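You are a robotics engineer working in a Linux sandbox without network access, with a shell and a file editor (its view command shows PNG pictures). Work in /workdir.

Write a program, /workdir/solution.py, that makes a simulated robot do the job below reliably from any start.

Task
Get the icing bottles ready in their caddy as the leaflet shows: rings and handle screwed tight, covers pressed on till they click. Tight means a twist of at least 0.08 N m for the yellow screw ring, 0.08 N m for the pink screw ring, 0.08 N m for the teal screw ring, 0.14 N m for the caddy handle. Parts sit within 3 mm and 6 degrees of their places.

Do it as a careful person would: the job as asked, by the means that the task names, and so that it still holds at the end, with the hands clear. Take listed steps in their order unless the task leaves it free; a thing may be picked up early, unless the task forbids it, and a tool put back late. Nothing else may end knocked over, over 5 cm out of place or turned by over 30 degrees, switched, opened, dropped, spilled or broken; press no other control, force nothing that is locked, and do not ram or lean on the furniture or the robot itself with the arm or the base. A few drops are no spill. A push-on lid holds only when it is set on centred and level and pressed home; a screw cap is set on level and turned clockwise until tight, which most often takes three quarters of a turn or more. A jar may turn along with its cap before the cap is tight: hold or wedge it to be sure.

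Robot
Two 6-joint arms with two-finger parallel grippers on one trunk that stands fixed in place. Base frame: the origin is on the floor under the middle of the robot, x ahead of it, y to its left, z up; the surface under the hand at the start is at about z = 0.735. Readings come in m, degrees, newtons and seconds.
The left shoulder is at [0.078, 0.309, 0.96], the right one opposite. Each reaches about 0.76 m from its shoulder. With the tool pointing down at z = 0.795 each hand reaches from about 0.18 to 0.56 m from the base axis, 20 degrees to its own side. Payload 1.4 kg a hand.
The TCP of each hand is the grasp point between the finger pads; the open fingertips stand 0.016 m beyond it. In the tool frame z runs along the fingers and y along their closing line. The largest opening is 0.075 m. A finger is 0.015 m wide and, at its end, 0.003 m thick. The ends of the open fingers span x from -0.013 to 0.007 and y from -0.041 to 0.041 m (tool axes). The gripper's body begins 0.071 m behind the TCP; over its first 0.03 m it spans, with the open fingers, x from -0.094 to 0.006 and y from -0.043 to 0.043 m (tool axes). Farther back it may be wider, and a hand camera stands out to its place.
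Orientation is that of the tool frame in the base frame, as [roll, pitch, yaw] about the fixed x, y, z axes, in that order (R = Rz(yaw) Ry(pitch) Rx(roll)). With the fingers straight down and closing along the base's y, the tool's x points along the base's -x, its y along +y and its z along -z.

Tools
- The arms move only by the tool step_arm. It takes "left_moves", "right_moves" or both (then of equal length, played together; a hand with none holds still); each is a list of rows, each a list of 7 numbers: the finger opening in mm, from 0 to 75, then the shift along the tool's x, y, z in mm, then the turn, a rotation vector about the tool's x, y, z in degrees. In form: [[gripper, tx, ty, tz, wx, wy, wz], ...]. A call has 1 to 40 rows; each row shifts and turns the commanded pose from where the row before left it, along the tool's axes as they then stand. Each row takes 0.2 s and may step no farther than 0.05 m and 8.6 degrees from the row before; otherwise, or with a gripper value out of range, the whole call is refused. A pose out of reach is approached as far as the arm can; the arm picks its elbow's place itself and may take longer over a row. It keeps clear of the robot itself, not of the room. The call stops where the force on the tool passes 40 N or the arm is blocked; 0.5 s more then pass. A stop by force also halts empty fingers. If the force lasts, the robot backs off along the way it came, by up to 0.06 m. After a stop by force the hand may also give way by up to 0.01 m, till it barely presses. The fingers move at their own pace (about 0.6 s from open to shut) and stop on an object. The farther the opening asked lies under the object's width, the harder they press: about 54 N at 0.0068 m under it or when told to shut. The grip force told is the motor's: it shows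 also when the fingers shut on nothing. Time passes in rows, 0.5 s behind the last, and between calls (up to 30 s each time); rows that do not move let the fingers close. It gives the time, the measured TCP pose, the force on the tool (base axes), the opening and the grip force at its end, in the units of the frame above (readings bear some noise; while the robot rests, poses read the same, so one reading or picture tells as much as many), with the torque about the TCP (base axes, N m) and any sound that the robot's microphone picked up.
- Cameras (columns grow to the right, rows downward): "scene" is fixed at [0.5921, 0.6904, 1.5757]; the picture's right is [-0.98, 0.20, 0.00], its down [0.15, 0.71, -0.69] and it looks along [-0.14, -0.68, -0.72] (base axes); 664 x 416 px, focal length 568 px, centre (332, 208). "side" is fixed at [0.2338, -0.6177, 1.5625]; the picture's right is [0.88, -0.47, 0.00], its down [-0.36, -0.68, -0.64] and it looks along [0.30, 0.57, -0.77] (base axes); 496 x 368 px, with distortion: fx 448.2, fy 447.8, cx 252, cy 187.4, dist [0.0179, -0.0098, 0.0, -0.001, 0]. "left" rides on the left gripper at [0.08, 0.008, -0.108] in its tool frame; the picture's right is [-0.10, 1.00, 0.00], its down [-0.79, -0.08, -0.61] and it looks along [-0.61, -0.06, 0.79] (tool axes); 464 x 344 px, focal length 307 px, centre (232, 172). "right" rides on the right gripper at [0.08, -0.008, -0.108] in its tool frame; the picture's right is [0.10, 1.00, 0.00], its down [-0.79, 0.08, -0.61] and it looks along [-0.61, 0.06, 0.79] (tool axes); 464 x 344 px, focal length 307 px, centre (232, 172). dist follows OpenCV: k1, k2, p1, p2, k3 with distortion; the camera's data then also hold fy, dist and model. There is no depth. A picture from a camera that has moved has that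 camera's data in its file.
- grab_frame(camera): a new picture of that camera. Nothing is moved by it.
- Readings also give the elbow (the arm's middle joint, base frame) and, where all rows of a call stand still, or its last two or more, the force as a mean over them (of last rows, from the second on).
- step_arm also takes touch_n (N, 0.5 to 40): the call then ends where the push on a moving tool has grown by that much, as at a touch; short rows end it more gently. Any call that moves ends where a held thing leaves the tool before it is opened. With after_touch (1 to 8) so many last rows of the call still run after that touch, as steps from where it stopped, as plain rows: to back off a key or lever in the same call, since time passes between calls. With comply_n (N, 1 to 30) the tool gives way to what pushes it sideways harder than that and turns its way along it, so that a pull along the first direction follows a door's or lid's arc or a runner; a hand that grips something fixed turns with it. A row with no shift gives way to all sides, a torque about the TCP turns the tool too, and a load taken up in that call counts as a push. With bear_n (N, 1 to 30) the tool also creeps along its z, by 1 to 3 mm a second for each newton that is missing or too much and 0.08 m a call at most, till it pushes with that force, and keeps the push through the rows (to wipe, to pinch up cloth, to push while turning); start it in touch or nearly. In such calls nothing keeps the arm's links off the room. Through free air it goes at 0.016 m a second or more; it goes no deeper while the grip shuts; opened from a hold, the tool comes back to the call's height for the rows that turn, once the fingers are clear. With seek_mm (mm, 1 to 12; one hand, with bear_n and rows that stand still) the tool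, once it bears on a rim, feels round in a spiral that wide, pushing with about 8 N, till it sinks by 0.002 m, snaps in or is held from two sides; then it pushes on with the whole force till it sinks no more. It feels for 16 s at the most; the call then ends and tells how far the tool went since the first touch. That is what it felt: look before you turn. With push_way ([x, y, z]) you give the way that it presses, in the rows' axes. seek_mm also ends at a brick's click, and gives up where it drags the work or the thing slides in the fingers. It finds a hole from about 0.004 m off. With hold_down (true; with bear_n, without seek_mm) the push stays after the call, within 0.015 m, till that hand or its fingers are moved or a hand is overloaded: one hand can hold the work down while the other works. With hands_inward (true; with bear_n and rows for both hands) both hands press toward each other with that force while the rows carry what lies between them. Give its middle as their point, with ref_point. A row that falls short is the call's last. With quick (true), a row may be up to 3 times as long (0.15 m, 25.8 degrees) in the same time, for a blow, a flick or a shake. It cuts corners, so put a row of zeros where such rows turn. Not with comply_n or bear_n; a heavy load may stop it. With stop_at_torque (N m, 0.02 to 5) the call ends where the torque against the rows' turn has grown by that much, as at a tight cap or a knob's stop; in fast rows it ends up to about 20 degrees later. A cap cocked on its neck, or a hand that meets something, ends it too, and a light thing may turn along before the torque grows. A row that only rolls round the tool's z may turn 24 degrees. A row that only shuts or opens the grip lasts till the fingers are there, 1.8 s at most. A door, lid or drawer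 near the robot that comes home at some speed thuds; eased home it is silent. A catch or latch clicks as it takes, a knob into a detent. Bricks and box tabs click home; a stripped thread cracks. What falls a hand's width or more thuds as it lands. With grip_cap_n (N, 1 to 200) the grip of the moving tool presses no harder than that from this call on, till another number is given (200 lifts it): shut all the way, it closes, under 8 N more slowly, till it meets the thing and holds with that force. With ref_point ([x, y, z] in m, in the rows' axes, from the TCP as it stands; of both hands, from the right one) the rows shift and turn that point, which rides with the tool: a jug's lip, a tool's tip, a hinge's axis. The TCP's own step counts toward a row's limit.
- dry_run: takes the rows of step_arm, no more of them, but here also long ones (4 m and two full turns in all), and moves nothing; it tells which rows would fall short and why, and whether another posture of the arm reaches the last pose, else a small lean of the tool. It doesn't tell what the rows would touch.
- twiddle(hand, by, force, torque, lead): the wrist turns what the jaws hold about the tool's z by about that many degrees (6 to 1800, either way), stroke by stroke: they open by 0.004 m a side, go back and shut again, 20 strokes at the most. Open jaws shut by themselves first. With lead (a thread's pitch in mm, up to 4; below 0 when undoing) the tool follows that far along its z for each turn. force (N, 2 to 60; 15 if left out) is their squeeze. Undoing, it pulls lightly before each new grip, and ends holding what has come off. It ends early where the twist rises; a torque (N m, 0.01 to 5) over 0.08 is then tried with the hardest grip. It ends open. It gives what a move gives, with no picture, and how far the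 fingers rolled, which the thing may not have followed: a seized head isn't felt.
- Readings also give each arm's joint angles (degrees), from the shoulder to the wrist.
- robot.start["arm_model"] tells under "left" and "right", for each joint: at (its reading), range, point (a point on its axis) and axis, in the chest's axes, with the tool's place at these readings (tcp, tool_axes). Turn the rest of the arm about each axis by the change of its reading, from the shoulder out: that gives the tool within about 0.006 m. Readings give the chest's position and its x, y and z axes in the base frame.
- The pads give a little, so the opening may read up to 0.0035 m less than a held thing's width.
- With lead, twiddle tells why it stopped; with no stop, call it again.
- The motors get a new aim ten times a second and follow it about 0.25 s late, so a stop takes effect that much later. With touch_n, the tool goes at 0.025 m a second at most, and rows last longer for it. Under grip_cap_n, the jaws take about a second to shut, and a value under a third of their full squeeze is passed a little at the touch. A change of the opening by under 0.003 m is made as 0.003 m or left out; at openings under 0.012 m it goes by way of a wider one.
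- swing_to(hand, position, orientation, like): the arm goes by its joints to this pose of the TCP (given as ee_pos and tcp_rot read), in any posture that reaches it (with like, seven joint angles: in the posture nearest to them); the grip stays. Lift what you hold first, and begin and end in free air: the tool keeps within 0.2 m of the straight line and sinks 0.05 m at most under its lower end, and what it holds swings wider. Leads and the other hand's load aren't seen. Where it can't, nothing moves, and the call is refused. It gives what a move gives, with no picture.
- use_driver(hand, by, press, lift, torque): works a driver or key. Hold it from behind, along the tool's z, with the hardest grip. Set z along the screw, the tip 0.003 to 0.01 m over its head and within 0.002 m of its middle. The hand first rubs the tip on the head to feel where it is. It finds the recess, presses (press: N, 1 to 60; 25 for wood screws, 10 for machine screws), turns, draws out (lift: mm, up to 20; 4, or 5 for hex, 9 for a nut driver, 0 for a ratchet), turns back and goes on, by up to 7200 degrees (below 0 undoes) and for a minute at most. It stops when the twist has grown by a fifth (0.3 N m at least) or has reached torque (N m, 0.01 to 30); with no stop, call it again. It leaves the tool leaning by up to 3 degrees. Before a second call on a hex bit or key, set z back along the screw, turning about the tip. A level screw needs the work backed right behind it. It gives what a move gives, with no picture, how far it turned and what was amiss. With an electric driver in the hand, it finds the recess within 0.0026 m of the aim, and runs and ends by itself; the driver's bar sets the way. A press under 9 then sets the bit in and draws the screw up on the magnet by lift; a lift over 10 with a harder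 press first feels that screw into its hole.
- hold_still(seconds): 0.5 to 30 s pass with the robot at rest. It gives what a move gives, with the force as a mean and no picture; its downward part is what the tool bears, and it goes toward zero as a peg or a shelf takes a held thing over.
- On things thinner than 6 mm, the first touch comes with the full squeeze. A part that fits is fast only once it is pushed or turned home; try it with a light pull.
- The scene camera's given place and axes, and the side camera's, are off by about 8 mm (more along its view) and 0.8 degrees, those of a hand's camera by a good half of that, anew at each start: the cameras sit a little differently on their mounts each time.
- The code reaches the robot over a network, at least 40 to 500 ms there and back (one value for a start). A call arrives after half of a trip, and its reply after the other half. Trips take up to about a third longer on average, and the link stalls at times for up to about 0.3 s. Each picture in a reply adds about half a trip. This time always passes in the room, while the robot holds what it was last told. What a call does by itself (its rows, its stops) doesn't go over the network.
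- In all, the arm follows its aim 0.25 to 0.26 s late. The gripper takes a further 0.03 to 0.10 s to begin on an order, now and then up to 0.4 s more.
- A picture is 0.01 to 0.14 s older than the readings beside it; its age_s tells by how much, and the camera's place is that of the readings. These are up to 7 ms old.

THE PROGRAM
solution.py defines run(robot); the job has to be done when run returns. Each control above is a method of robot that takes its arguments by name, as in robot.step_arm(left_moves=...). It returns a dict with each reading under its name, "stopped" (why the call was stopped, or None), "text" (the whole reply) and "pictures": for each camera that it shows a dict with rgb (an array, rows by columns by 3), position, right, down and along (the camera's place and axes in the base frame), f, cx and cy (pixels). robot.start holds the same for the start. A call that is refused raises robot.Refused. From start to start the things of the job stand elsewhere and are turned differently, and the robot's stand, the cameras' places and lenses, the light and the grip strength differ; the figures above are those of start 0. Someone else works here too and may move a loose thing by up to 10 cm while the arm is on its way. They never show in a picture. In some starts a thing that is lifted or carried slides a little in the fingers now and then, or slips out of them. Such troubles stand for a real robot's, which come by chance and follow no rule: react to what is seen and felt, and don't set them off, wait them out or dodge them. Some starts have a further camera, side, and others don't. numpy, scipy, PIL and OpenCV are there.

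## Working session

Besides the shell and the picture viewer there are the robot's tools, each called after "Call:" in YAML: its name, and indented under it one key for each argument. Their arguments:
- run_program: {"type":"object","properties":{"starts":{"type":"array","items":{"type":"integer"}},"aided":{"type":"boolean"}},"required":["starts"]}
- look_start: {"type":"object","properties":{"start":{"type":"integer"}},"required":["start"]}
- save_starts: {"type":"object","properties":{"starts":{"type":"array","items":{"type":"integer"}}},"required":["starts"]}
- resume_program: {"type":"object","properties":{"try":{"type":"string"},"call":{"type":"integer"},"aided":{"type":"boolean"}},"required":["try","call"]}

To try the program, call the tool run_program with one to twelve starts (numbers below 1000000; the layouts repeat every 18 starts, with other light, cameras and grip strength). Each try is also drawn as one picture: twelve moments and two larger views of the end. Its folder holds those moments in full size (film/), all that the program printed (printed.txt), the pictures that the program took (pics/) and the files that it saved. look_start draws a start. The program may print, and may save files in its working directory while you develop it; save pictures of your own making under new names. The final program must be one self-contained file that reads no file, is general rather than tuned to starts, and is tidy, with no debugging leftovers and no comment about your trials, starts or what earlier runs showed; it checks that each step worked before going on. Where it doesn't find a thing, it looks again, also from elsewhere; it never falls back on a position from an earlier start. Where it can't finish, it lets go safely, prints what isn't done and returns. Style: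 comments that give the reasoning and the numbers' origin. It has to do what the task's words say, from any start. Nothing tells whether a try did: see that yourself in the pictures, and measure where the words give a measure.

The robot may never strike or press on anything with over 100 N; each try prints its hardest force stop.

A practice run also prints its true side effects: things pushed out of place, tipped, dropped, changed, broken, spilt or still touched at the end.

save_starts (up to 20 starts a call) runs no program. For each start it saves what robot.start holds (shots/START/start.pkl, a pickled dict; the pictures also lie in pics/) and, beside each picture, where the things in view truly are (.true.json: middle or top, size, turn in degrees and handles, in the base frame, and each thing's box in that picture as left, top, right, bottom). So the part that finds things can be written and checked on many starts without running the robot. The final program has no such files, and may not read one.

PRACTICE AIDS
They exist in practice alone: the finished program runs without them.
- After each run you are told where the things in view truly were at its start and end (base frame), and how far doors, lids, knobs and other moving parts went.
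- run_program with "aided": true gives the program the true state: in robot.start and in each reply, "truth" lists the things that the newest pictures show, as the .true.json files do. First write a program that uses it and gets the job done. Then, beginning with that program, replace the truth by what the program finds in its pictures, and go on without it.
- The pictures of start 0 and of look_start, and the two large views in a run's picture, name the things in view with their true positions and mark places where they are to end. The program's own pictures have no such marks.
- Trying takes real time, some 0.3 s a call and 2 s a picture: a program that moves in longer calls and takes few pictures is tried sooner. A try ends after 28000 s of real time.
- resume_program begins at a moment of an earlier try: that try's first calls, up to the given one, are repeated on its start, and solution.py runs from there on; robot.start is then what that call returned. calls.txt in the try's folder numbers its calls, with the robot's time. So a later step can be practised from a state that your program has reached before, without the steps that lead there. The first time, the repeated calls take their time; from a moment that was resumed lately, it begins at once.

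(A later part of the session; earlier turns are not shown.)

```bash
cd /workdir; cat src/b_vis.py
```

```text
# ---------------------------------------------------------------- shapes, frames and fitting them to pictures

class Piece:
    """A bit of a part (corners in mm): a convex solid, a flat rim that faces one way, or an open line.

    look tells what lies inside its outline: "any", "dark" (darker than outside), a colour, or None if it only hides.
    """

    def __init__(self, corners, look, facing=None, line=False):
        self.corners, self.look, self.facing, self.line = np.asarray(corners, float) * MM, look, facing, line
        self.middle = self.corners.mean(0)
        self.radius = norm(self.corners - self.middle).max()
        solid = facing is None and not line
        self.planes = np.unique(ConvexHull(self.corners).equations.round(5), axis=0) if solid else None


def lathe(profile, n=32, at=(0, 0)):
    angles = np.arange(n) * 2 * math.pi / n
    return [(at[0] + r * math.cos(a), at[1] + r * math.sin(a), z) for r, z in profile for a in angles]


def octagons(profile, at=(0, 0)):
    return [(at[0] + sx * a, at[1] + sy * b, z) for half, cut, z in profile for sx in (-1, 1) for sy in (-1, 1)
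            for a, b in ((half, half - cut), (half - cut, half))]


def twists_of(T):
    R = T[:3, :3]
    return np.block([[R, np.cross(T[:3, 3], R.T).T], [np.zeros((3, 3)), R]])


class Frame:
    """A pose relative to a parent, and how far it may be off."""

    def __init__(self, local, parent=None, shape=(), mm=0, deg=0):
        self.local, self.parent, self.shape = local, parent, shape
        self.expect(mm, deg)

    def expect(self, mm=0, deg=0):
        """Let fits move the frame by about so much, along and about its own axes, from where it is now."""
        self.prior = self.local
        self.sigma = np.r_[np.broadcast_to(mm, 3) * MM, np.broadcast_to(deg, 3) * DEG]

    @property
    def T(self):
        return self.local if self.parent is None else self.parent.T @ self.local

    def unknowns(self):
        """What can move this frame, each with the motion (shift at the origin, turn) that its six numbers give."""
        return (self.parent.unknowns() if self.parent else []) + ([(self, twists_of(self.T))] if self.sigma.any() else [])

    def offset(self):
        return step_of(inv(self.prior) @ self.local)

    def correct(self, step):
        self.local = self.local @ nudge(step)


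@contextmanager
def held_fast(frames):
    """Keep fits from moving these frames for a while."""
    saved = [(frame, frame.sigma) for frame in frames]
    for frame, _ in saved:
        frame.sigma = np.zeros(6)
    try:
        yield
    finally:
        for frame, sigma in saved:
            frame.sigma = sigma


class Rider:
    """A frame as it rode on its parent at one moment; all riders of a frame share its relative pose."""

    def __init__(self, frame, parent):
        self.frame, self.parent, self.shape = frame, parent, frame.shape

    @property
    def T(self):
        return self.parent.T @ self.frame.local

    def unknowns(self):
        return self.parent.unknowns() + ([(self.frame, twists_of(self.T))] if self.frame.sigma.any() else [])


class TrueChain(Chain):
    """An arm as it truly stands: each joint is some degrees off its reading, by an amount that fits can find.

    Pictures of known places show the tool's position to be read rightly in one posture, with the hand pointing down
    ahead of the shoulder, whatever these amounts are. So they come with a shift of the whole arm that cancels them there.
    """

    def __init__(self, side):
        super().__init__(side)
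        self.plain, self.sigma = Chain(side), np.zeros(6)
        self.tcp = self.tcp + (0, 0, 2.7 * MM)
        self.stand = self.base @ nudge([1.3 * MM, 0, -1.6 * MM, -0.12 * DEG * side, -0.87 * DEG, 0])
        self.gauge = shift(0.393, -0.291 * side, 0.97) @ TOOL_DOWN
        self.gauge_q = self.plain.ik(self.gauge)
        self.correct(np.zeros(6))

    def offset(self):
        return self.zero

    def correct(self, step):
        self.zero = self.zero + step
        error = self.plain.fk(self.gauge_q + self.zero)[:3, 3] - self.gauge[:3, 3]
        self.base = shift(*-error) @ self.stand
        self.base_shift = -self.plain.jacobian(self.gauge_q, self.gauge[:3, 3]) * np.repeat([1, 0], 3)[:, None]


class Posture:
    """The tool's pose at given joint angles; it can be a frame's parent."""

    def __init__(self, chain, q):
        self.chain, self.q, self.zero = chain, q, None

    @property
    def T(self):
        if self.zero is not self.chain.zero:
            self.zero, self.tool = self.chain.zero, self.chain.fk(self.q)
        return self.tool

    def unknowns(self):
        return [(self.chain, self.chain.twists(self.q) + self.chain.base_shift)] if self.chain.sigma.any() else []


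# Colours are told by a = ln(red/green), b = ln(green/blue), by how red a wood is (a - 0.71 b) and by ln(brightness), once
# the picture is balanced so that the table reads TABLE_COLOUR. The ranges enclose pixels sampled from each material.
TABLE_COLOUR = np.array([200.0, 165.0, 115.0])
ANY = (-9, 9)
COLOURS = {
    "table": ((0.06, 0.3), (0.235, 0.5), (-0.15, -0.005), (4.6, 9)),
    "brown": ((0.15, 0.45), (0.16, 0.5), (0, 0.2), (3.4, 5.35)),
    "yellow": ((-0.05, 0.32), (0.6, 9), ANY, (4, 9)),
    "pink": ((0.28, 9), (-0.2, 0.19), (0.2, 9), (4.3, 9)),
    "teal": ((-9, -0.25), (-0.02, 0.4), ANY, (3.6, 9)),
    "blue": ((-9, -0.12), (-0.6, -0.06), ANY, (3.4, 9)),
    "white": ((-0.08, 0.11), (-0.08, 0.19), ANY, (4.75, 9)),
    "grey": ((-0.1, 0.2), (-0.12, 0.255), ANY, (4.1, 9)),
}


def ramp(value, low, high):
    return np.clip((value - low) / (high - low), 0, 1)


def tones(rgb):
    red, green, blue = np.moveaxis(np.log(rgb + 8), -1, 0)
    return red - green, green - blue, red - 1.71 * green + 0.71 * blue, np.maximum(np.maximum(red, green), blue)


def likeness(tone, look):
    like = 1.0
    for value, (low, high), soft in zip(tone, COLOURS[look], (0.03, 0.03, 0.02, 0.12)):
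        like = like * ramp(np.minimum(value - low, high - value), -soft, soft)
    return like


def white_balance(pictures):
    """The gains that give the table, the commonest bright orange in the pictures, its known hue."""
    rgb = np.vstack([pic.rgb[::4, ::4].reshape(-1, 3) for pic in pictures]).astype(np.float32)
    a, b, _, bright = tones(rgb)
    wood = (np.abs(a - 0.18) < 0.13) & (np.abs(b - 0.35) < 0.14) & (bright > 5.05) & (rgb.max(1) < 250)
    gain = TABLE_COLOUR / np.median(rgb[wood], 0) if wood.sum() > 500 else np.ones(3)
    return gain / gain.mean()


class Picture:
    def __init__(self, data, frame, hiders=(), gain=(1, 1, 1)):
        self.frame, self.hiders, self.gain, self.maps = frame, list(hiders), np.float32(gain), {}
        self.f = data["f"]
        self.centre = np.array([data["cx"], data["cy"]]) - 0.5
        self.rgb = cv2.GaussianBlur(np.asarray(data["rgb"], np.uint8), (0, 0), 0.6)
        self.size = np.array(self.rgb.shape[1::-1])

    def map(self, look):
        """For each pixel, 0 to 255: how much it is of a colour, an "edge", or a dark "spot"."""
        if look not in self.maps:
            rgb = self.rgb * self.gain
            shade = np.log(rgb.mean(2) + 25)
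            if look == "edge":
                like = ramp(np.hypot(*np.gradient(cv2.GaussianBlur(shade, (0, 0), 1.0))), 0.015, 0.09)
            elif look == "spot":
                like = ramp(cv2.morphologyEx(shade, cv2.MORPH_BLACKHAT, np.ones((11, 11))), 0.12, 0.36)
            else:
                like = likeness(tones(cv2.GaussianBlur(rgb, (0, 0), 0.6)), look)
            self.maps[look] = (255 * like).astype(np.uint8)
        return self.maps[look]

    @property
    def eye(self):
        return self.frame.T[:3, 3]

    def project(self, points):
        Q = apply(inv(self.frame.T), points)
        return Q[..., :2] / np.maximum(Q[..., 2:], MM) * self.f + self.centre, Q[..., 2]

    def ray(self, uv):
        xy = (np.asarray(uv, float) - self.centre) / self.f
        return np.concatenate([xy, np.ones(xy.shape[:-1] + (1,))], -1) @ self.frame.T[:3, :3].T

    def on_level(self, uv, z):
        way = self.ray(uv)
        return self.eye + way * ((z - self.eye[Z]) / way[..., Z:])

    def sample(self, uv):
        return pick(self.rgb, uv) * self.gain


def pick(image, uv):
    """The image's values at any array of places. OpenCV takes them in rows of limited length."""
    flat = uv.reshape(-1, 2).astype(np.float32)
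    rows = np.pad(flat, ((0, -len(flat) % 256 or 256), (0, 0))).reshape(-1, 256, 2)
    values = cv2.remap(image, rows, None, cv2.INTER_LINEAR, borderMode=cv2.BORDER_REPLICATE)
    return values.reshape((-1,) + image.shape[2:])[:len(flat)].reshape(uv.shape[:-1] + image.shape[2:]).astype(np.float32)


def hidden_by(piece, eyes, points, grow):
    """Which of the sight lines from the eyes to the points (in the piece's frame) pass through the piece."""
    eyes, length = np.broadcast_to(eyes, points.shape), norm(points - eyes)
    way = (points - eyes) / length[:, None]
    along = np.clip((way * (piece.middle - eyes)).sum(1), 0, length)
    near = norm(eyes + way * along[:, None] - piece.middle) < piece.radius + grow
    hidden = np.zeros(len(points), bool)
    if near.any():
        normals = piece.planes[:, :3].T
        slope = way[near] @ normals
        cut = (grow - eyes[near] @ normals - piece.planes[:, 3]) / np.where(np.abs(slope) < 1e-9, 1e-9, slope)
        enter = np.where(slope < 0, cut, 0).max(1).clip(0)
        leave = np.where(slope >= 0, cut, np.inf).min(1)
        hidden[near] = enter < np.minimum(leave, length[near] - MM - 3 * max(grow, 0))
    return hidden


def unhidden(eyes, points, bodies, grow):
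    """Which sight lines pass all the bodies with some room to spare."""
    eyes, clear = np.broadcast_to(eyes, points.shape), np.ones(len(points), bool)
    for body in bodies:
        into = inv(body.T)
        for piece in body.shape:
            if piece.planes is not None and clear.any():
                clear[clear] = ~hidden_by(piece, apply(into, eyes[clear]), apply(into, points[clear]), grow)
    return clear


def in_sight(pic, points, others):
    """Which points lie in the picture with none of the other bodies before them."""
    uv, depth = pic.project(points)
    keep = (depth > 0.01) & (uv > 3).all(1) & (uv < pic.size - 4).all(1)
    keep[keep] = unhidden(pic.eye, points[keep], others, 1.2 * MM)
    return keep


def outline(pic, body, others=(), spacing=2.0):
    """Visible outline points of a body in its own frame, their outward normals in the picture, their piece numbers."""
    T = body.T
    eye = apply(inv(T), pic.eye)
    P, N, K = [np.zeros((0, 3))], [np.zeros((0, 2))], [np.zeros(0, int)]
    for k, piece in enumerate(body.shape):
        # Lines are the edges of a hand as its own camera sees them.
        if (piece.look is None or piece.line != (body in pic.hiders)
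                or piece.facing is not None and unit(eye - piece.middle) @ piece.facing < 0.15):
            continue
        uv, depth = pic.project(apply(T, piece.corners))
        if depth.min() < 0.01 or (uv.max(0) < 0).any() or (uv.min(0) > pic.size).any():
            continue
        if piece.line:
            a = np.arange(len(uv) - 1)
            b = a + 1
        else:
            a = cv2.convexHull(uv.astype(np.float32), returnPoints=False).ravel()
            b = np.roll(a, -1)
        edge = uv[b] - uv[a]
        length = norm(edge) + 1e-9
        run = np.r_[0, np.cumsum(length)]
        s = np.arange(spacing / 2, run[-1], max(spacing, run[-1] / 160))
        i = np.searchsorted(run, s) - 1
        t = ((s - run[i]) / length[i])[:, None]
        t = t * depth[a[i], None] / (t * depth[a[i], None] + (1 - t) * depth[b[i], None])
        points = piece.corners[a[i]] * (1 - t) + piece.corners[b[i]] * t
        seen = np.ones(len(s), bool)
        # A rim lies in its body's surface, so it is tested a little above that.
        probe = points if piece.facing is None else points + piece.facing * 1.5 * MM
        for own in body.shape:
            if own is not piece and own.planes is not None and not piece.line:
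                seen &= ~hidden_by(own, eye, probe, -0.1 * MM)
        P.append(points[seen])
        N.append((np.column_stack([edge[i, 1], -edge[i, 0]]) / length[i, None])[seen])
        K.append(np.full(seen.sum(), k))
    P, N, K = np.vstack(P), np.vstack(N), np.concatenate(K)
    keep = in_sight(pic, apply(T, P), [other for other in list(others) + pic.hiders if other is not body])
    return P[keep], N[keep], K[keep]


def edges_near(pic, body, uv, N, K, reach):
    """Along each outline normal, in half pixels: where the picture has edges, and how much each is like the part's."""
    s = np.arange(-reach - 2.5, reach + 2.6, 0.5)
    line = uv[:, None] + N[:, None] * s[None, :, None]
    across = np.column_stack([N[:, 1], -N[:, 0]])[:, None]
    colour = sum(pic.sample(line + across * k) for k in (-1, 0, 1)) / 3
    change = (colour[:, 2:] - colour[:, :-2])[:, 4:-4]
    slope = norm(change)
    contrast = slope / (colour.mean(2)[:, 5:-5] + 40)
    # Wood grain and noise stay under a contrast of about 0.07.
    weight = contrast ** 2 / (contrast ** 2 + 0.07 ** 2) * (0.7 + 0.5 * np.minimum(contrast, 0.6))
    looks = np.array([piece.look for piece in body.shape])[K]
    for look in set(looks):
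        rows = looks == look
        if look == "dark":
            weight[rows] *= change[rows].sum(2) > 0
        elif look != "any":
            like = likeness(tones(colour[rows]), look)
            weight[rows] *= 0.1 + 0.9 * np.clip(like[:, :-10] - 0.8 * like[:, 10:], 0, 1)
    before, here, after = slope[:, :-2], slope[:, 1:-1], slope[:, 2:]
    fraction = np.clip(0.5 * (before - after) / np.minimum(before - 2 * here + after, -1e-9), -1, 1)
    return s[6:-6] + 0.5 * fraction, ((here >= before) & (here > after)) * weight[:, 1:-1]


def fit(pairs, others=(), reaches=(10, 6, 3, 2)):
    """Move all uncertain frames until each (picture, body) outline lies on the picture's edges.

    Edges are looked for within each reach (pixels) in turn. Returns for each pair how well each point is borne out, 0 to 1.
    """
    index = {}
    for pic, body in pairs:
        for unknown, _ in pic.frame.unknowns() + body.unknowns():
            index.setdefault(unknown, 6 * len(index))
    sigma = np.concatenate([np.zeros(0)] + [unknown.sigma for unknown in index])
    support = [np.zeros(0)] * len(pairs)
    for reach in reaches:
        seen = []
        for i, (pic, body) in enumerate(pairs):
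            P, N, K = outline(pic, body, others)
            support[i] = np.zeros(0)
            if len(P) >= 3:
                uv = pic.project(apply(body.T, P))[0]
                seen.append((i, P, N, uv) + edges_near(pic, body, uv, N, K, reach + 1))
        for width in np.maximum(reach * np.array([0.6, 0.4, 0.3]), 0.6):
            H, pulls = np.eye(len(sigma)), np.zeros(len(sigma))
            for i, P, N, first_uv, at, score in seen:
                pic, body = pairs[i]
                points = apply(body.T, P)
                uv, depth = pic.project(points)
                miss = at - ((uv - first_uv) * N).sum(1)[:, None]
                like = score / (1 + (miss / width) ** 2) ** 2
                best = np.arange(len(like)), like.argmax(1)
                support[i] = like[best]
                rate = np.column_stack([N, -(N * (uv - pic.centre)).sum(1) / pic.f]) * (pic.f / depth)[:, None]
                rate = rate @ pic.frame.T[:3, :3].T
                rate = np.hstack([rate, np.cross(points, rate)])
                moves = np.zeros((6, len(sigma)))
                for sign, frame in ((1, body), (-1, pic.frame)):
                    for unknown, twists in frame.unknowns():
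                        moves[:, index[unknown]:index[unknown] + 6] += sign * twists
                moves *= sigma
                # Neighbouring points share their errors, so four of them count as one.
                weight = support[i] / (4 * max(0.6, width / 2) ** 2)
                H += moves.T @ (rate.T @ (rate * weight[:, None])) @ moves
                pulls += moves.T @ (rate.T @ (weight * miss[best]))
            if index:
                off = np.concatenate([unknown.offset() for unknown in index]) / np.where(sigma > 0, sigma, np.inf)
                step = np.linalg.solve(H, pulls - off) * sigma
                for unknown, k in index.items():
                    unknown.correct(step[k:k + 6])
    return support
```

```bash
cd /workdir; cat src/d_room.py src/e_parts.py src/spy.py src/go.py
```

```text
# ---------------------------------------------------------------- keeping clear of things

FAR = 0.05
# The robot itself refuses to bring its arms nearer to each other than about 55 mm between these balls.
ARM_GAP = 0.075


def gap_to_posts(balls, posts):
    """The least gap, up to FAR, between each set of balls and the posts.

    A post is a prism on the table over a line with a margin round it: (x0, y0, x1, y1, margin, z of its top).
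    """
    x, y, z, radius = balls.reshape(-1, 4).T
    gap = np.full(len(x), FAR)
    for x0, y0, x1, y1, margin, top in posts:
        ex, ey = x1 - x0, y1 - y0
        span = margin + radius + FAR
        near = np.nonzero((z - radius < top + FAR) & (np.abs(x - x0 - ex / 2) < span + abs(ex) / 2)
                          & (np.abs(y - y0 - ey / 2) < span + abs(ey) / 2))[0]
        dx, dy, above = x[near] - x0, y[near] - y0, z[near] - top
        t = np.clip((dx * ex + dy * ey) / (ex * ex + ey * ey + 1e-12), 0, 1)
        beside = np.hypot(dx - t * ex, dy - t * ey) - margin
        distance = np.where((beside > 0) & (above > 0), np.hypot(beside, above), np.maximum(beside, above))
        gap[near] = np.minimum(gap[near], distance - radius[near])
    return gap.reshape(balls.shape[:-1]).min(-1)


def height(balls):
    return (balls[..., Z] - balls[..., 3]).min(-1) - TABLE_Z


def gap_between(balls, fixed):
    gap = np.full(balls.shape[:-2], np.inf)
    for ball in fixed:
        gap = np.minimum(gap, (norm(balls[..., :3] - ball[:3]) - balls[..., 3]).min(-1) - ball[3])
    return gap


def bulk_of(arm, q=None):
    """Balls that cover an arm with its fingers and its load, as it stands or in given postures."""
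    q = arm.q if q is None else q
    held = [carried(arm.in_hand, arm.load.balls)] if arm.load else []
    return np.concatenate([arm_balls(arm.chain, q), carried(arm.chain.fk(q), np.vstack([finger_balls(max(arm.width, arm.opening))] + held))], -2)


def between(a, b):
    return np.linspace(a, b, math.ceil(np.abs(b - a).max() / (2 * DEG)) + 2)


def raised(chain, q, level):
    """The postures that lift the tool straight up to a level, drawn in toward the shoulder where reach runs out."""
    T, path = chain.fk(q), [q]
    need = min(joint_room(q), 3 * DEG) - DEG
    inward = unit((chain.base - T)[:3, 3] * (1, 1, 0)) * np.arange(0, 0.03, 0.001)[:, None]
    count = math.ceil((level - T[Z, 3]) / 0.01)
    for rise in [(level - T[Z, 3]) / max(count, 1)] * count:
        options = shift(inward[:, X], inward[:, Y], rise) @ T
        postures = chain.ik(options)
        good = np.nonzero(joint_room(postures) >= need)[0]
        if not len(good):
            break
        T = options[good[0]]
        path.append(postures[good[0]])


# The robot's own stand: the slab that carries the arms, the post behind its middle, and the two shoulders.
STAND = [(0.07, -0.36, 0.07, 0.36, 0.1, 0.89), (0, -0.05, 0, 0.05, 0.1, 2.0), (0.07, 0.3, 0.07, 0.3, 0.055, 1.02),
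         (0.07, -0.3, 0.07, -0.3, 0.055, 1.02)]
# Until the table has been looked over: anything up to 0.145 m tall may stand on it, the leaflets begin 0.7 m ahead,
# and there are taller things off to the right.
UNSEEN = [(0.5, -1, 0.5, 1, 0.4, 0.88), (0.95, -1, 0.95, 1, 0.25, 1.1), (0.2, -0.68, 0.6, -0.68, 0.2, 0.94)]


class Room:
    """The arms and what stands round them."""

    def __init__(self, robot):
        self.arms = [Arm(robot, "left", -1), Arm(robot, "right", 1)]
        for arm, partner in zip(self.arms, self.arms[::-1]):
            arm.partner = partner
        self.parts, self.fixtures, self.free_table, self.margin = [], None, None, 45 * MM
        self.doubts = []

    def posts(self, but=()):
        if self.fixtures is None:
            return STAND + UNSEEN
        but = list(but) + [arm.load for arm in self.arms]
        # The heights of things well beyond the parts aren't known, so the arms keep out of there.
        places = np.array([part.middle for part in self.parts])
        far, right = max(0.7, places[:, X].max() + 0.035) + 0.25, min(-0.5, places[:, Y].min() - 0.14) - 0.2
        walls = [(far, -1, far, 1, 0.25, 1.1), (0.2, right, 0.6, right, 0.2, 0.94)]
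        return STAND + walls + self.fixtures + self.doubts + [post for part in self.parts if part not in but for post in part.posts]

    def clearance(self, arm, q):
        balls = bulk_of(arm, q)
        return np.minimum(gap_to_posts(balls, self.posts()), height(balls))

    def home(self, arm):
        """A posture out of the other arm's way, high over the table's corner."""
        return arm.plain.ik(shift(0.27, -0.42 * arm.side, 1.02) @ leaning(-0.5 * arm.side, 0))

    def route(self, arm, goal):
        """Up, across and down, as low as is clear. Posts have no overhangs, so the way up from a clear pose is clear."""
        if np.isnan(goal).any():
            raise Trouble(f"the {arm.hand} arm doesn't reach there")
        routes, arm.goal = [], goal
        for level in min(arm.T[Z, 3], arm.chain.fk(goal)[Z, 3]) + np.arange(0, 0.4, 0.02):
            up, down = raised(arm.chain, arm.q, level), raised(arm.chain, goal, level)
            across = between(up[-1], down[-1])
            routes.append((self.clearance(arm, across).min(), [leg for leg in (up, across, down[::-1]) if len(leg) > 1]))
            if routes[-1][0] >= self.margin:
                break
        widest = max(gap for gap, _ in routes)
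        if widest < 0.3 * self.margin:
            raise Trouble(f"no clear way for the {arm.hand} arm")
        return next(legs for gap, legs in routes if gap >= min(self.margin, widest - 2 * MM))

    def apart(self, arm, postures):
        """Whether an arm keeps clear of the other one in all these postures."""
        return gap_between(bulk_of(arm, postures), bulk_of(arm.partner)).min() > ARM_GAP

    def make_way(self, arm, postures):
        if not self.apart(arm, postures):
            self.follow(arm.partner, self.route(arm.partner, self.home(arm.partner)))

    def travel(self, arm, goal):
        legs = self.route(arm, goal)
        self.make_way(arm, np.vstack(legs))
        self.follow(arm, legs)

    def follow(self, arm, legs):
        arm.more_lag[:], arm.tool.local = 0, np.eye(4)
        for leg in legs:
            if not arm.drive(paced(arm.chain, leg, 0.6 if arm.load else 1)):
                raise Trouble(f"the {arm.hand} arm was stopped on its way: {arm.reply['stopped']}")
        if stretch(arm.chain, arm.q) > 1.25:
            arm.settle()

    def views(self, arm, target, row, distances):
        """Clear postures in which a point shows at a row of the hand's picture, with the camera's place in each."""
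        heading, zenith, distance = grid(np.arange(0, 360, 10) * DEG, np.arange(-10, 86, 6) * DEG, distances)
        ray = arm.camera.local[:3, :3] @ unit([0, (row - 172) / 307, 1])
        T = leaning(heading, zenith - math.atan2(-ray[X], ray[Z]))
        eyes = target - apply(T, ray) * distance[:, None]
        T[:, :3, 3] = eyes - apply(T, arm.camera.local[:3, 3])
        q = arm.chain.ik(T)
        good = joint_room(q) > 5 * DEG
        good[good] = self.clearance(arm, q[good]) > self.margin
        return q[good], eyes[good]


# ---------------------------------------------------------------- the parts

# Sizes (mm) come from outlines fitted to close pictures. Each part's z runs along its axis, from the face it sits on.
# The leaflet's view from above gives the pockets' colours, with the brush's hole toward -y.
POCKETS = {"pink": (0, 52), "yellow": (-45.03, -26), "teal": (45.03, -26)}
BRUSH_HOLE = (0, -68)
# The caddy is a disc on 3 mm feet; its pockets are 22 mm deep.
CADDY_TOP, POCKET_FLOOR = 30, 8


def shape_of(kind, colour):
    if kind == "caddy":
        return ([Piece(lathe([(94, 3), (94, CADDY_TOP)], 72), "brown"),
                 Piece(lathe([(6.4, CADDY_TOP - 0.3)], 20, BRUSH_HOLE), "dark", UP),
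                 Piece(lathe([(3.7, CADDY_TOP), (3.7, 41), (3, 42)], 12), "any")]
                + [Piece(octagons([(22.8, 3.3, CADDY_TOP - 0.3)], at), "any", UP) for at in POCKETS.values()])
    if kind == "bottle":
        return [Piece(octagons([(21, 4.5, 0), (21.9, 4.5, 1), (21.9, 4.5, 73.5), (19.5, 5, 77.5), (14, 4, 81)]), colour),
                Piece(lathe([(11.9, 81), (11.9, 93.8)], 24), "white"), Piece(lathe([(7.6, 92.5), (7.3, 99), (6.4, 102)], 20), "any")]
    if kind == "nozzle":
        return [Piece(lathe([(10.85, 0), (10.85, 0.8)], 24), "any"), Piece(lathe([(9.1, 0.3), (9, 14), (5.95, 24.5), (2.4, 33.7)], 24), "any")]
    if kind == "ring":
        return [Piece(lathe([(16.2, 0), (16.2, 15.5), (15.6, 16)], 28), colour), Piece(lathe([(9.45, 16)], 20), "any", UP),
                Piece(lathe([(13, 0)], 20), "any", -UP)]
    if kind == "cover":
        return [Piece(lathe([(12.15, 0), (12.15, 13.6), (8.6, 29.4), (6.5, 31)], 24), "white"), Piece(lathe([(10, 0)], 20), "dark", -UP)]
    if kind == "handle":
        return [Piece(lathe([(7.95, 0), (7.95, 19.5), (5.95, 24)], 16), "any"), Piece(lathe([(5.95, 5), (5.95, 150)], 16), "any"),
                Piece(lathe([(9.6, 138.6), (14.9, 143.4), (14.9, 157), (10.7, 163)], 20), "brown")]
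    return [Piece(lathe([(5.8, 0), (5.8, 67.4)], 16), "blue"), Piece(lathe([(5.7, 66.5), (5.7, 87.5)], 16), "any"),
            Piece(lathe([(4.8, 86.5), (5.6, 95), (3.2, 105), (1, 110.5)], 16), "any")]


def lying(height, tilt):
    return shift(0, 0, height * MM) @ turn(Y, tilt * DEG)


# The ways each kind can rest on the table, the usual one first, with the turn about the vertical after which it looks the same.
STANDING = np.eye(4)
RESTS = {
    "caddy": [(STANDING, 360)],
    "bottle": [(STANDING, 90), (lying(22, 90), 360)],
    "nozzle": [(STANDING, 0), (lying(10.7, 98.5), 360)],
    "ring": [(STANDING, 0), (lying(16, 180), 0), (lying(16.2, 90), 360)],
    "cover": [(lying(12.06, 97), 360), (STANDING, 0)],
    "handle": [(lying(7.95, 87.2), 360)],
    "brush": [(shift(0, 0, 5 * MM), 0), (lying(5.8, 90), 360)],
}


def marks_of(kind, colour):
    """Points on a part and what a picture shows there. The first group's patch of colour is what betrays the part."""
    marks = {
        "caddy": [("brown", lathe([(88, CADDY_TOP), (88, 7)], 10)), ("edge", lathe([(6.4, CADDY_TOP)], 6, BRUSH_HOLE)),
                  ("edge", [(x + a, y + b, CADDY_TOP) for x, y in POCKETS.values() for s in (-22.8, 22.8) for t in (-14, 0, 14)
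                            for a, b in ((s, t), (t, s))])],
        "bottle": [(colour, octagons([(19.5, 4, 3), (19.5, 4, 70)])), ("white", lathe([(9, 90)], 4))],
        "nozzle": [("grey", lathe([(10, 0.8)], 10)), ("spot", [(0, 0, 33.5)])],
        "ring": [(colour, lathe([(14, 2), (14, 14)], 8))],
        "cover": [("white", lathe([(9.8, 4), (9.8, 13), (6, 28)], 6))],
        "handle": [("brown", lathe([(11.5, 143), (11.5, 157)], 6)), ("grey", lathe([(3, z) for z in range(4, 135, 16)], 2))],
        "brush": [("blue", lathe([(3, 36), (3, 50), (3, 63)], 4)), ("grey", lathe([(2, 75), (2, 95)], 3))],
    }[kind]
    return [(look, np.array(points, float) * MM) for look, points in marks]


# What each kind weighs (N), from how far it pulls the arm down.
WEIGHTS = {"bottle": 2.0, "handle": 0.8}


class Part(Frame):
    """One thing of the job. Its parent is a spot on the table, the tool that holds it or the part it sits on."""

    def __init__(self, kind, colour=None):
        super().__init__(np.eye(4), None, shape_of(kind, colour))
        self.kind, self.colour, self.marks = kind, colour, marks_of(kind, colour)
        self.name, self.weight, self.rest = f"{colour} {kind}" if colour else kind, WEIGHTS.get(kind, 0), None
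        self.fresh = False
        # Each solid piece as a cylinder about the axis: its lower end, upper end and radius.
        self.spans = np.array([(piece.corners[:, Z].min(), piece.corners[:, Z].max(), norm(piece.corners[:, :2]).max())
                               for piece in self.shape if piece.planes is not None])
        self.length, self.width = self.spans[:, 1].max(), 2 * self.spans[:, 2].max()
        self.balls = np.array([(0, 0, z, radius) for low, high, radius in self.spans
                               for z in np.linspace(low, high, 2 * math.ceil((high - low) / radius / 2) + 1)[1::2]])

    @property
    def middle(self):
        return apply(self.T, UP * self.length / 2)

    @property
    def posts(self):
        T, posts = self.T, []
        for low, high, radius in self.spans:
            a, b = apply(T, UP * low), apply(T, UP * high)
            inset = (b - a) * min(0.5, radius / (high - low) / 2)
            posts.append((*(a + inset)[:2], *(b - inset)[:2], radius, max(a[Z], b[Z]) + radius * norm(T[:2, Z])))
        return posts

    def attach(self, parent, local, mm=0, deg=0):
        self.parent, self.local, self.rest = parent, local, None
        self.shape = [piece for piece in self.shape if piece.look]
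        self.expect(mm, deg)

    def shade(self):
        """Near the hand white turns grey or black and shiny blue turns grey, so from now on any edge counts."""
        for piece in self.shape:
            piece.look = "any" if piece.look in ("white", "blue") else piece.look

    def lay(self, spot, rest, mm=4.0):
        """Let it rest at a spot on the table, where fits may slide it and, unless it is round, turn it."""
        local, period = RESTS[self.kind][rest]
        self.attach(Frame(spot, mm=(mm, mm, 0.3), deg=(0, 0, 2 * mm * (period > 0))), local)
        self.rest = rest
        if self.kind == "brush" and rest == 0:
            # The brush's stand hides its lowest 31 mm.
            self.shape.append(Piece(lathe([(18, -5), (18, 31)], 8), None))
        return self


import pickle as _pk, traceback as _tb, time as _time, os as _os, sys as _sys, types as _ty
class Spy:
    """development only: logs every call"""
    def __init__(s,robot):
        s._r=robot; s.start=robot.start; s.Refused=robot.Refused; s._f=open('log.pkl','wb'); s.n=0; s.seen={}; s.last=robot.start; s.truth=robot.start.get('truth'); s._put('start',{},robot.start)
    def _put(s,name,k,r):
        r=dict(r); r['cpu']=_time.process_time(); r['n']=s.n
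        if 'time_s' in r: s.last=r
        if r.get('truth') and name=='grab_frame': s.truth=r['truth']
        for t in r.get('truth') or []:
            if s.n<140: s.seen[t['name'],tuple(t['centre'])]=t
        if 'pictures' in r: r['pictures']={c:{a:b for a,b in d.items() if a!='rgb'} for c,d in r['pictures'].items()}
        _pk.dump((name,k,r),s._f); s._f.flush()
    def note(s,tag,data=None): _pk.dump(('note',tag,data),s._f)
    def __getattr__(s,name):
        f=getattr(s._r,name)
        def call(**k):
            try: r=f(**k)
            except s.Refused as e:
                _pk.dump(('refused',name,(k,str(e))),s._f); raise
            s.n+=1; s._put(name,k,r); return r
        return call
class _P(_pk.Pickler):
    def persistent_id(s,o):
        if isinstance(o,type) and globals().get(o.__name__) is o: return o.__name__
        if type(o).__name__ in('Spy','Fake','Replay'): return 'robot'
    def reducer_override(s,o):
        if type(o).__name__=='Picture': return (_blank,(type(o),),dict(o.__dict__,maps={}))
        if globals().get(type(o).__name__) is type(o): return (_blank,(type(o),),o.__dict__)
        return NotImplemented
import copyreg as _cr
def _blank(c): return object.__new__(c)
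class _P(_P):
    def persistent_id(s,o): return '_blank' if o is _blank else super().persistent_id(o)
def dump(o,f): _P(open(f,'wb')).dump(o)
def undump(f,robot=None):
    class U(_pk.Unpickler):
        def persistent_load(s,p): return robot if p=='robot' else globals()[p]
    return U(open(f,'rb')).load()
_log=[None]
def say(*a):
    if _log[0] is None: _log[0]=open('say.txt','w')
    print(*a,file=_log[0],flush=True)
U6=np.repeat([MM,DEG],3); np.set_printoptions(precision=1,suppress=True,linewidth=200,floatmode='fixed')
_NAMES={'bottle caddy':'caddy','piping nozzle':'nozzle','nozzle cover':'cover','caddy handle':'handle','nozzle brush':'brush'}
def tname(t): return _NAMES.get(t['name'],t['name'].replace(' icing','').replace(' screw',''))
def true_of(robot,part,fresh=False):
    T=[t for t in (robot.last.get('truth') if fresh else robot.truth) or [] if tname(t)==part.name]
    return min(T,key=lambda t:norm(part.middle-t['centre'])) if T else None
def tstr(robot,part,fresh=False):
    t=true_of(robot,part,fresh)
    return '-' if t is None else '%s y%d t%d foot %.0f'%((part.middle-t['centre'])/MM,t['yaw'],t['tilt'],(t['foot_top_z'][0]-TABLE_Z)/MM)
_nfit=[0]
def say_fit(room,pairs,support):
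    robot=room.arms[0].robot; pics=list(dict.fromkeys(p for p,_ in pairs)); parts=list(dict.fromkeys(b for _,b in pairs))
    say('   fit@%d'%robot.n,' '.join('%s %s'%(b.kind[:3],'/'.join('%.2f(%d)'%(s.mean() if len(s) else 0,len(s)) for (p,c),s in zip(pairs,support) if c is b)) for b in parts),'fix',*[p.frame.parent.local[:3,3]/MM for p in pics],'| err',tstr(robot,parts[0]))
    _os.makedirs('fits',exist_ok=True)
    for k,pic in enumerate(pics):
        im=cv2.resize(pic.rgb,None,fx=2,fy=2,interpolation=cv2.INTER_CUBIC)
        for b in parts:
            P=outline(pic,b,room.parts+[a.tool for a in room.arms],3)[0]
            for p in pic.project(apply(b.T,P))[0]: cv2.circle(im,(int((p[0]*2+.5)*16),int((p[1]*2+.5)*16)),12,(255,0,0),-1,cv2.LINE_AA,4)
        cv2.imwrite('fits/%04d_%d.jpg'%(robot.n,k),im[::-1,::-1,::-1])
def say_step(room,seats):
    robot=room.arms[0].robot; i=14-len(seats); room.seats=seats
    if i==0: say('survey errors',*[tstr_all(robot,p) for p in room.parts])
    dump(room,'ck%02d_%d.pkl'%(i,robot.n)); say('== step',i,seats[0].part.name,'t %.0f'%robot.last['time_s'],'call',robot.n)
def tstr_all(robot,part):
    T=[t for t in robot.seen.values() if tname(t)==part.name]
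    return '%.0f'%(min(norm((part.middle-t['centre'])[:2]) for t in T)/MM) if T else '-'
_run=run
def run(robot):
    try: _run(Spy(robot))
    except Exception as e: say(_tb.format_exc()); print(repr(e))
```

```bash
cd /workdir; cat k1.py; echo -----; cat r3.py; echo -----; cat r5.py; echo -----; cat fake.py; echo ----; cat k2.py; ls runs | tail -30
```

```text
from r2 import *
def ck(run,i):
    room=undump(glob.glob(f'/workdir/runs/{run}/ck{i:02d}_*')[0],None); return room
if __name__=='__main__':
  ims=[]
  for s in (1,5,7,4,8,10):
    room=ck(f'016_start{s}',12); seat=room.seats[0]; part=seat.part
    holds=Holds(part); final=seat.grips(room,holds); on=final.by_hold()[:,0]
    here=Grips(room,holds,np.eye(4)[None],part.T,room.posts([part]),0.015); st=here.by_hold()[:,0]
    lean=np.degrees(np.arctan2(-holds.poses[:,0,2]*-1,-holds.poses[:,2,2])).round()
    print(s,'caddy',room.parts[0].middle[:2].round(2).tolist(),'knob',apply(part.T,UP*0.149)[:2].round(2).tolist(),'axis %.0f'%(bearing(part.T[:3,2])/DEG))
    for a in (0,1):
        print('  ','LR'[a],'seat',' '.join('%d:%.0f'%(l,c) for l,c in zip(lean,on[a]) if c<99)[:230]); print('     here',' '.join('%d:%.0f'%(l,c) for l,c in zip(lean,st[a]) if c<99)[:230])
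    im=topview(room); 
    ims.append(im)
  mont(ims,3,'tmp/p.png')
-----
from r2 import *
import time
def virtual(room):
    out=[]
    for seat in seats_in_order(room.parts):
        p=seat.part; s=p.kind[:2]+':'; t=time.time()
        try:
            for k in range(4):
                P=Plan(room,p,seat); a=P.arm; lean=lambda T:np.arccos(-T[2,2])/DEG
                if k==0: s+='%.1f '%P.cost
                s+='%s%.0f'%(a.hand[0],lean(P.tool)); a.load=p; a.width=P.width; p.attach(Frame(np.eye(4),Frame(P.tool)),inv(P.tool)@p.T)
                P=Plan(room,p,seat); a.load=None; s+='>%.0f'%lean(P.tool)
                if P.rest is None: break
                s+='s%d '%P.rest; p.lay(P.tool@p.local@inv(RESTS[p.kind][P.rest][0]),P.rest)
        except Trouble as e: s+='FAIL'
        for a in room.arms: a.load=None
        p.attach(seat,np.eye(4)); out.append(s+(' (%.0fs)'%(time.time()-t) if time.time()-t>5 else ''))
    return out
if __name__=='__main__':
  for run in runs(11)[int(sys.argv[1])::2]:
    if not os.path.exists(f'runs/{run}/survey.pkl'): continue
    room,pics=undump(f'runs/{run}/survey.pkl'); map_table(room,pics)
    print(run[9:],' | '.join(virtual(room)))
-----
from replay import *
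G=lib('spy','go'); globals().update({k:v for k,v in G.items() if not k.startswith('__') and k not in('load','runs')})
os.chdir('/workdir/tmp'); f=Fake(G,0); f.truth=None; f.r['time_s']=0; f.seen={}
room,pics=undump('/workdir/runs/011_start%s/survey.pkl'%sys.argv[1],f); room.doubts=[]
room.parts=[Part(p.kind,p.colour).lay(p.parent.local,p.rest) for p in room.parts]; map_table(room,pics); f.adopt(room)
def examine(room,pictures,parts,reaches=None):
    pairs=[(p,b) for b in parts for p in pictures]; fit(pairs,room.parts,()); return {p:1 for p in parts}
G['examine']=examine
def grip(arm,width,sq): arm.set_fingers(width); return True
G['grip']=grip; f.r.update({h+'_grip_force':0 for h in('left','right')}); G['dump']=lambda *a:0; f.r['heard']='snap'
_stroke=G['stroke']
def stroke(arm,seat,angle):
    f.r[arm.hand+'_wrist_torque']=[0,0,0.5*(seat.turned>seat.thread)]; return _stroke(arm,seat,angle)
G['stroke']=stroke; G['Room']=lambda r:room; G['survey']=lambda r:[]
G['_run'](f); print(f.t,f.n)
-----
"""a crude stand-in for the robot, to catch coding errors"""
from dev import *
class Fake:
    class Refused(Exception): pass
    def __init__(s,G,start,room=None):
        s.G=G; s.start=pickle.load(open(f'/workdir/shots/{start}/start.pkl','rb'))
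        s.r=dict(s.start); s.r.update(stopped=None,text=''); s.cmd={}; s.t=0; s.n=0; s.ch={'left':G['Chain'](-1),'right':G['Chain'](1)}; s.last=s.r
        for h in s.ch:
            T=G['shift'](*s.r[h+'_ee_pos']); T[:3,:3]=G['Rotation'].from_euler('xyz',s.r[h+'_tcp_rot'],degrees=True).as_matrix(); s.cmd[h]=T
        s.q={h:s.ch[h].ik(T) for h,T in s.cmd.items()}
    def adopt(s,room):
        for a in room.arms: s.cmd[a.hand]=a.command; s.q[a.hand]=a.read; s.upd(a.hand); a.robot=s; s.r[a.hand+'_width']=a.width
    def note(s,*a): pass
    def upd(s,h):
        G=s.G; t=G['weight_torques'](s.ch[h],s.q[h]); c=s.ch[h].ik(s.cmd[h])-G['BAND_MIDDLE'][0]-G['BAND_MIDDLE'][1]*t; assert np.isfinite(c).all(); B=(G['BAND'][0]+G['BAND'][1]*np.abs(t))*1.08
        s.q[h]=np.clip(s.q[h],c-B,c+B); T=s.ch[h].fk(s.q[h]); s.r[h+'_ee_pos']=T[:3,3]; s.r[h+'_tcp_rot']=G['Rotation'].from_matrix(T[:3,:3]).as_euler('xyz',degrees=True)
    def step_arm(s,**k):
        s.n+=1
        for h in s.cmd:
            for row in k.get(h+'_moves',[]):
                row=np.array(row); assert np.linalg.norm(row[1:4])<=50 and np.linalg.norm(row[4:])<=8.6,row
                s.cmd[h]=s.cmd[h]@s.G['nudge'](np.r_[row[1:4]/1000,np.radians(row[4:])]); s.upd(h); s.r[h+'_width']=row[0]/1000; s.t+=0.2
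        s.t+=0.7; s.r['time_s']=s.t; return dict(s.r)
    def swing_to(s,hand,position,orientation,like=None):
        T=s.G['shift'](*position); T[:3,:3]=s.G['Rotation'].from_euler('xyz',orientation,degrees=True).as_matrix(); s.cmd[hand]=T; s.upd(hand); return dict(s.r)
    def hold_still(s,seconds): s.t+=0.7; return dict(s.r)
    def grab_frame(s,camera): return dict(s.start)
if __name__=='__main__':
    G=lib('spy'); import time; globals().update({k:v for k,v in G.items() if not k.startswith('__')})
    t=time.time(); f=Fake(G,0); room=Room(f)
    for a in room.arms: a.swing(a.read)
    cells=cells_in((0.2, -0.5), (0.79, 0.51), 0.03); fp=[]
    pics=look_over(room,cells,18,finger_pictures=fp); print(f.n,f.t,time.time()-t,len(fp))
    n=sum((in_sight(p,cells,p.hiders)&(norm(cells-p.eye)<0.48)&((p.eye[2]-TABLE_Z)/norm(cells-p.eye)>0.55)).astype(int) for p in pics)
    for r in n.reshape(20,-1)[::-1]: print(''.join(str(min(k,9)) for k in r[::-1]))
    for a in room.arms: look_round(room,a,np.array([0.5,0.03,0.75]))
    print(f.n,f.t,time.time()-t)
    a=room.arms[1]; room.margin=0.0; room.travel(a,a.chain.ik(shift(0.5,0,0.95)@leaning(0.6,0.6))); Gl=shift(0.002,0.001,-0.005)@a.T; pt=np.array([0,0,0.02]); n=f.n
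    print(a.line_up(Gl,pt,0.3*MM),f.n-n,a.drop(Gl,pt),(apply(Gl,pt)-apply(a.T,pt))/MM)
----
from r2 import *
import json
for s in range(18):
    T={}
    for f in glob.glob(f'shots/{s}/**/*.true.json',recursive=True):
        d=json.load(open(f)); d=d['things'] if isinstance(d,dict) and 'things' in d else d
        for t in d: T[t['name'],tuple(t.get('centre') or t.get('top'))]=t
    o=[]
    for t in T.values():
        if tname(t).split()[-1] not in RESTS or 'centre' not in t: continue
        c=np.array(t['centre']); r=[norm(c[:2]-(0.06,y)) for y in(0.3,-0.3)]; k=int(np.argmin(r)); b=bearing(c[:2]-(0.06,(0.3,-0.3)[k]))/DEG
        if min(r)>(0.5 if tname(t) in('cover','handle') else 0.62): o.append('%s(%.2f,%.2f)r%.3f%s'%(tname(t)[:8],c[0],c[1],min(r),' y%d b%d'%(t['yaw'],b) if tname(t) in('cover','handle') else ''))
    print(s,len(T),' '.join(o))
011_start1
011_start10
011_start13
011_start2
011_start3
011_start4
011_start7
011_start8
012_start0
012_start3
013_start0
013_start10
013_start13
013_start3
013_start5
013_start8
014_start3
015_start13
016_start0
016_start1
016_start10
016_start11
016_start12
016_start3
016_start4
016_start5
016_start6
016_start7
016_start8
016_start9
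```

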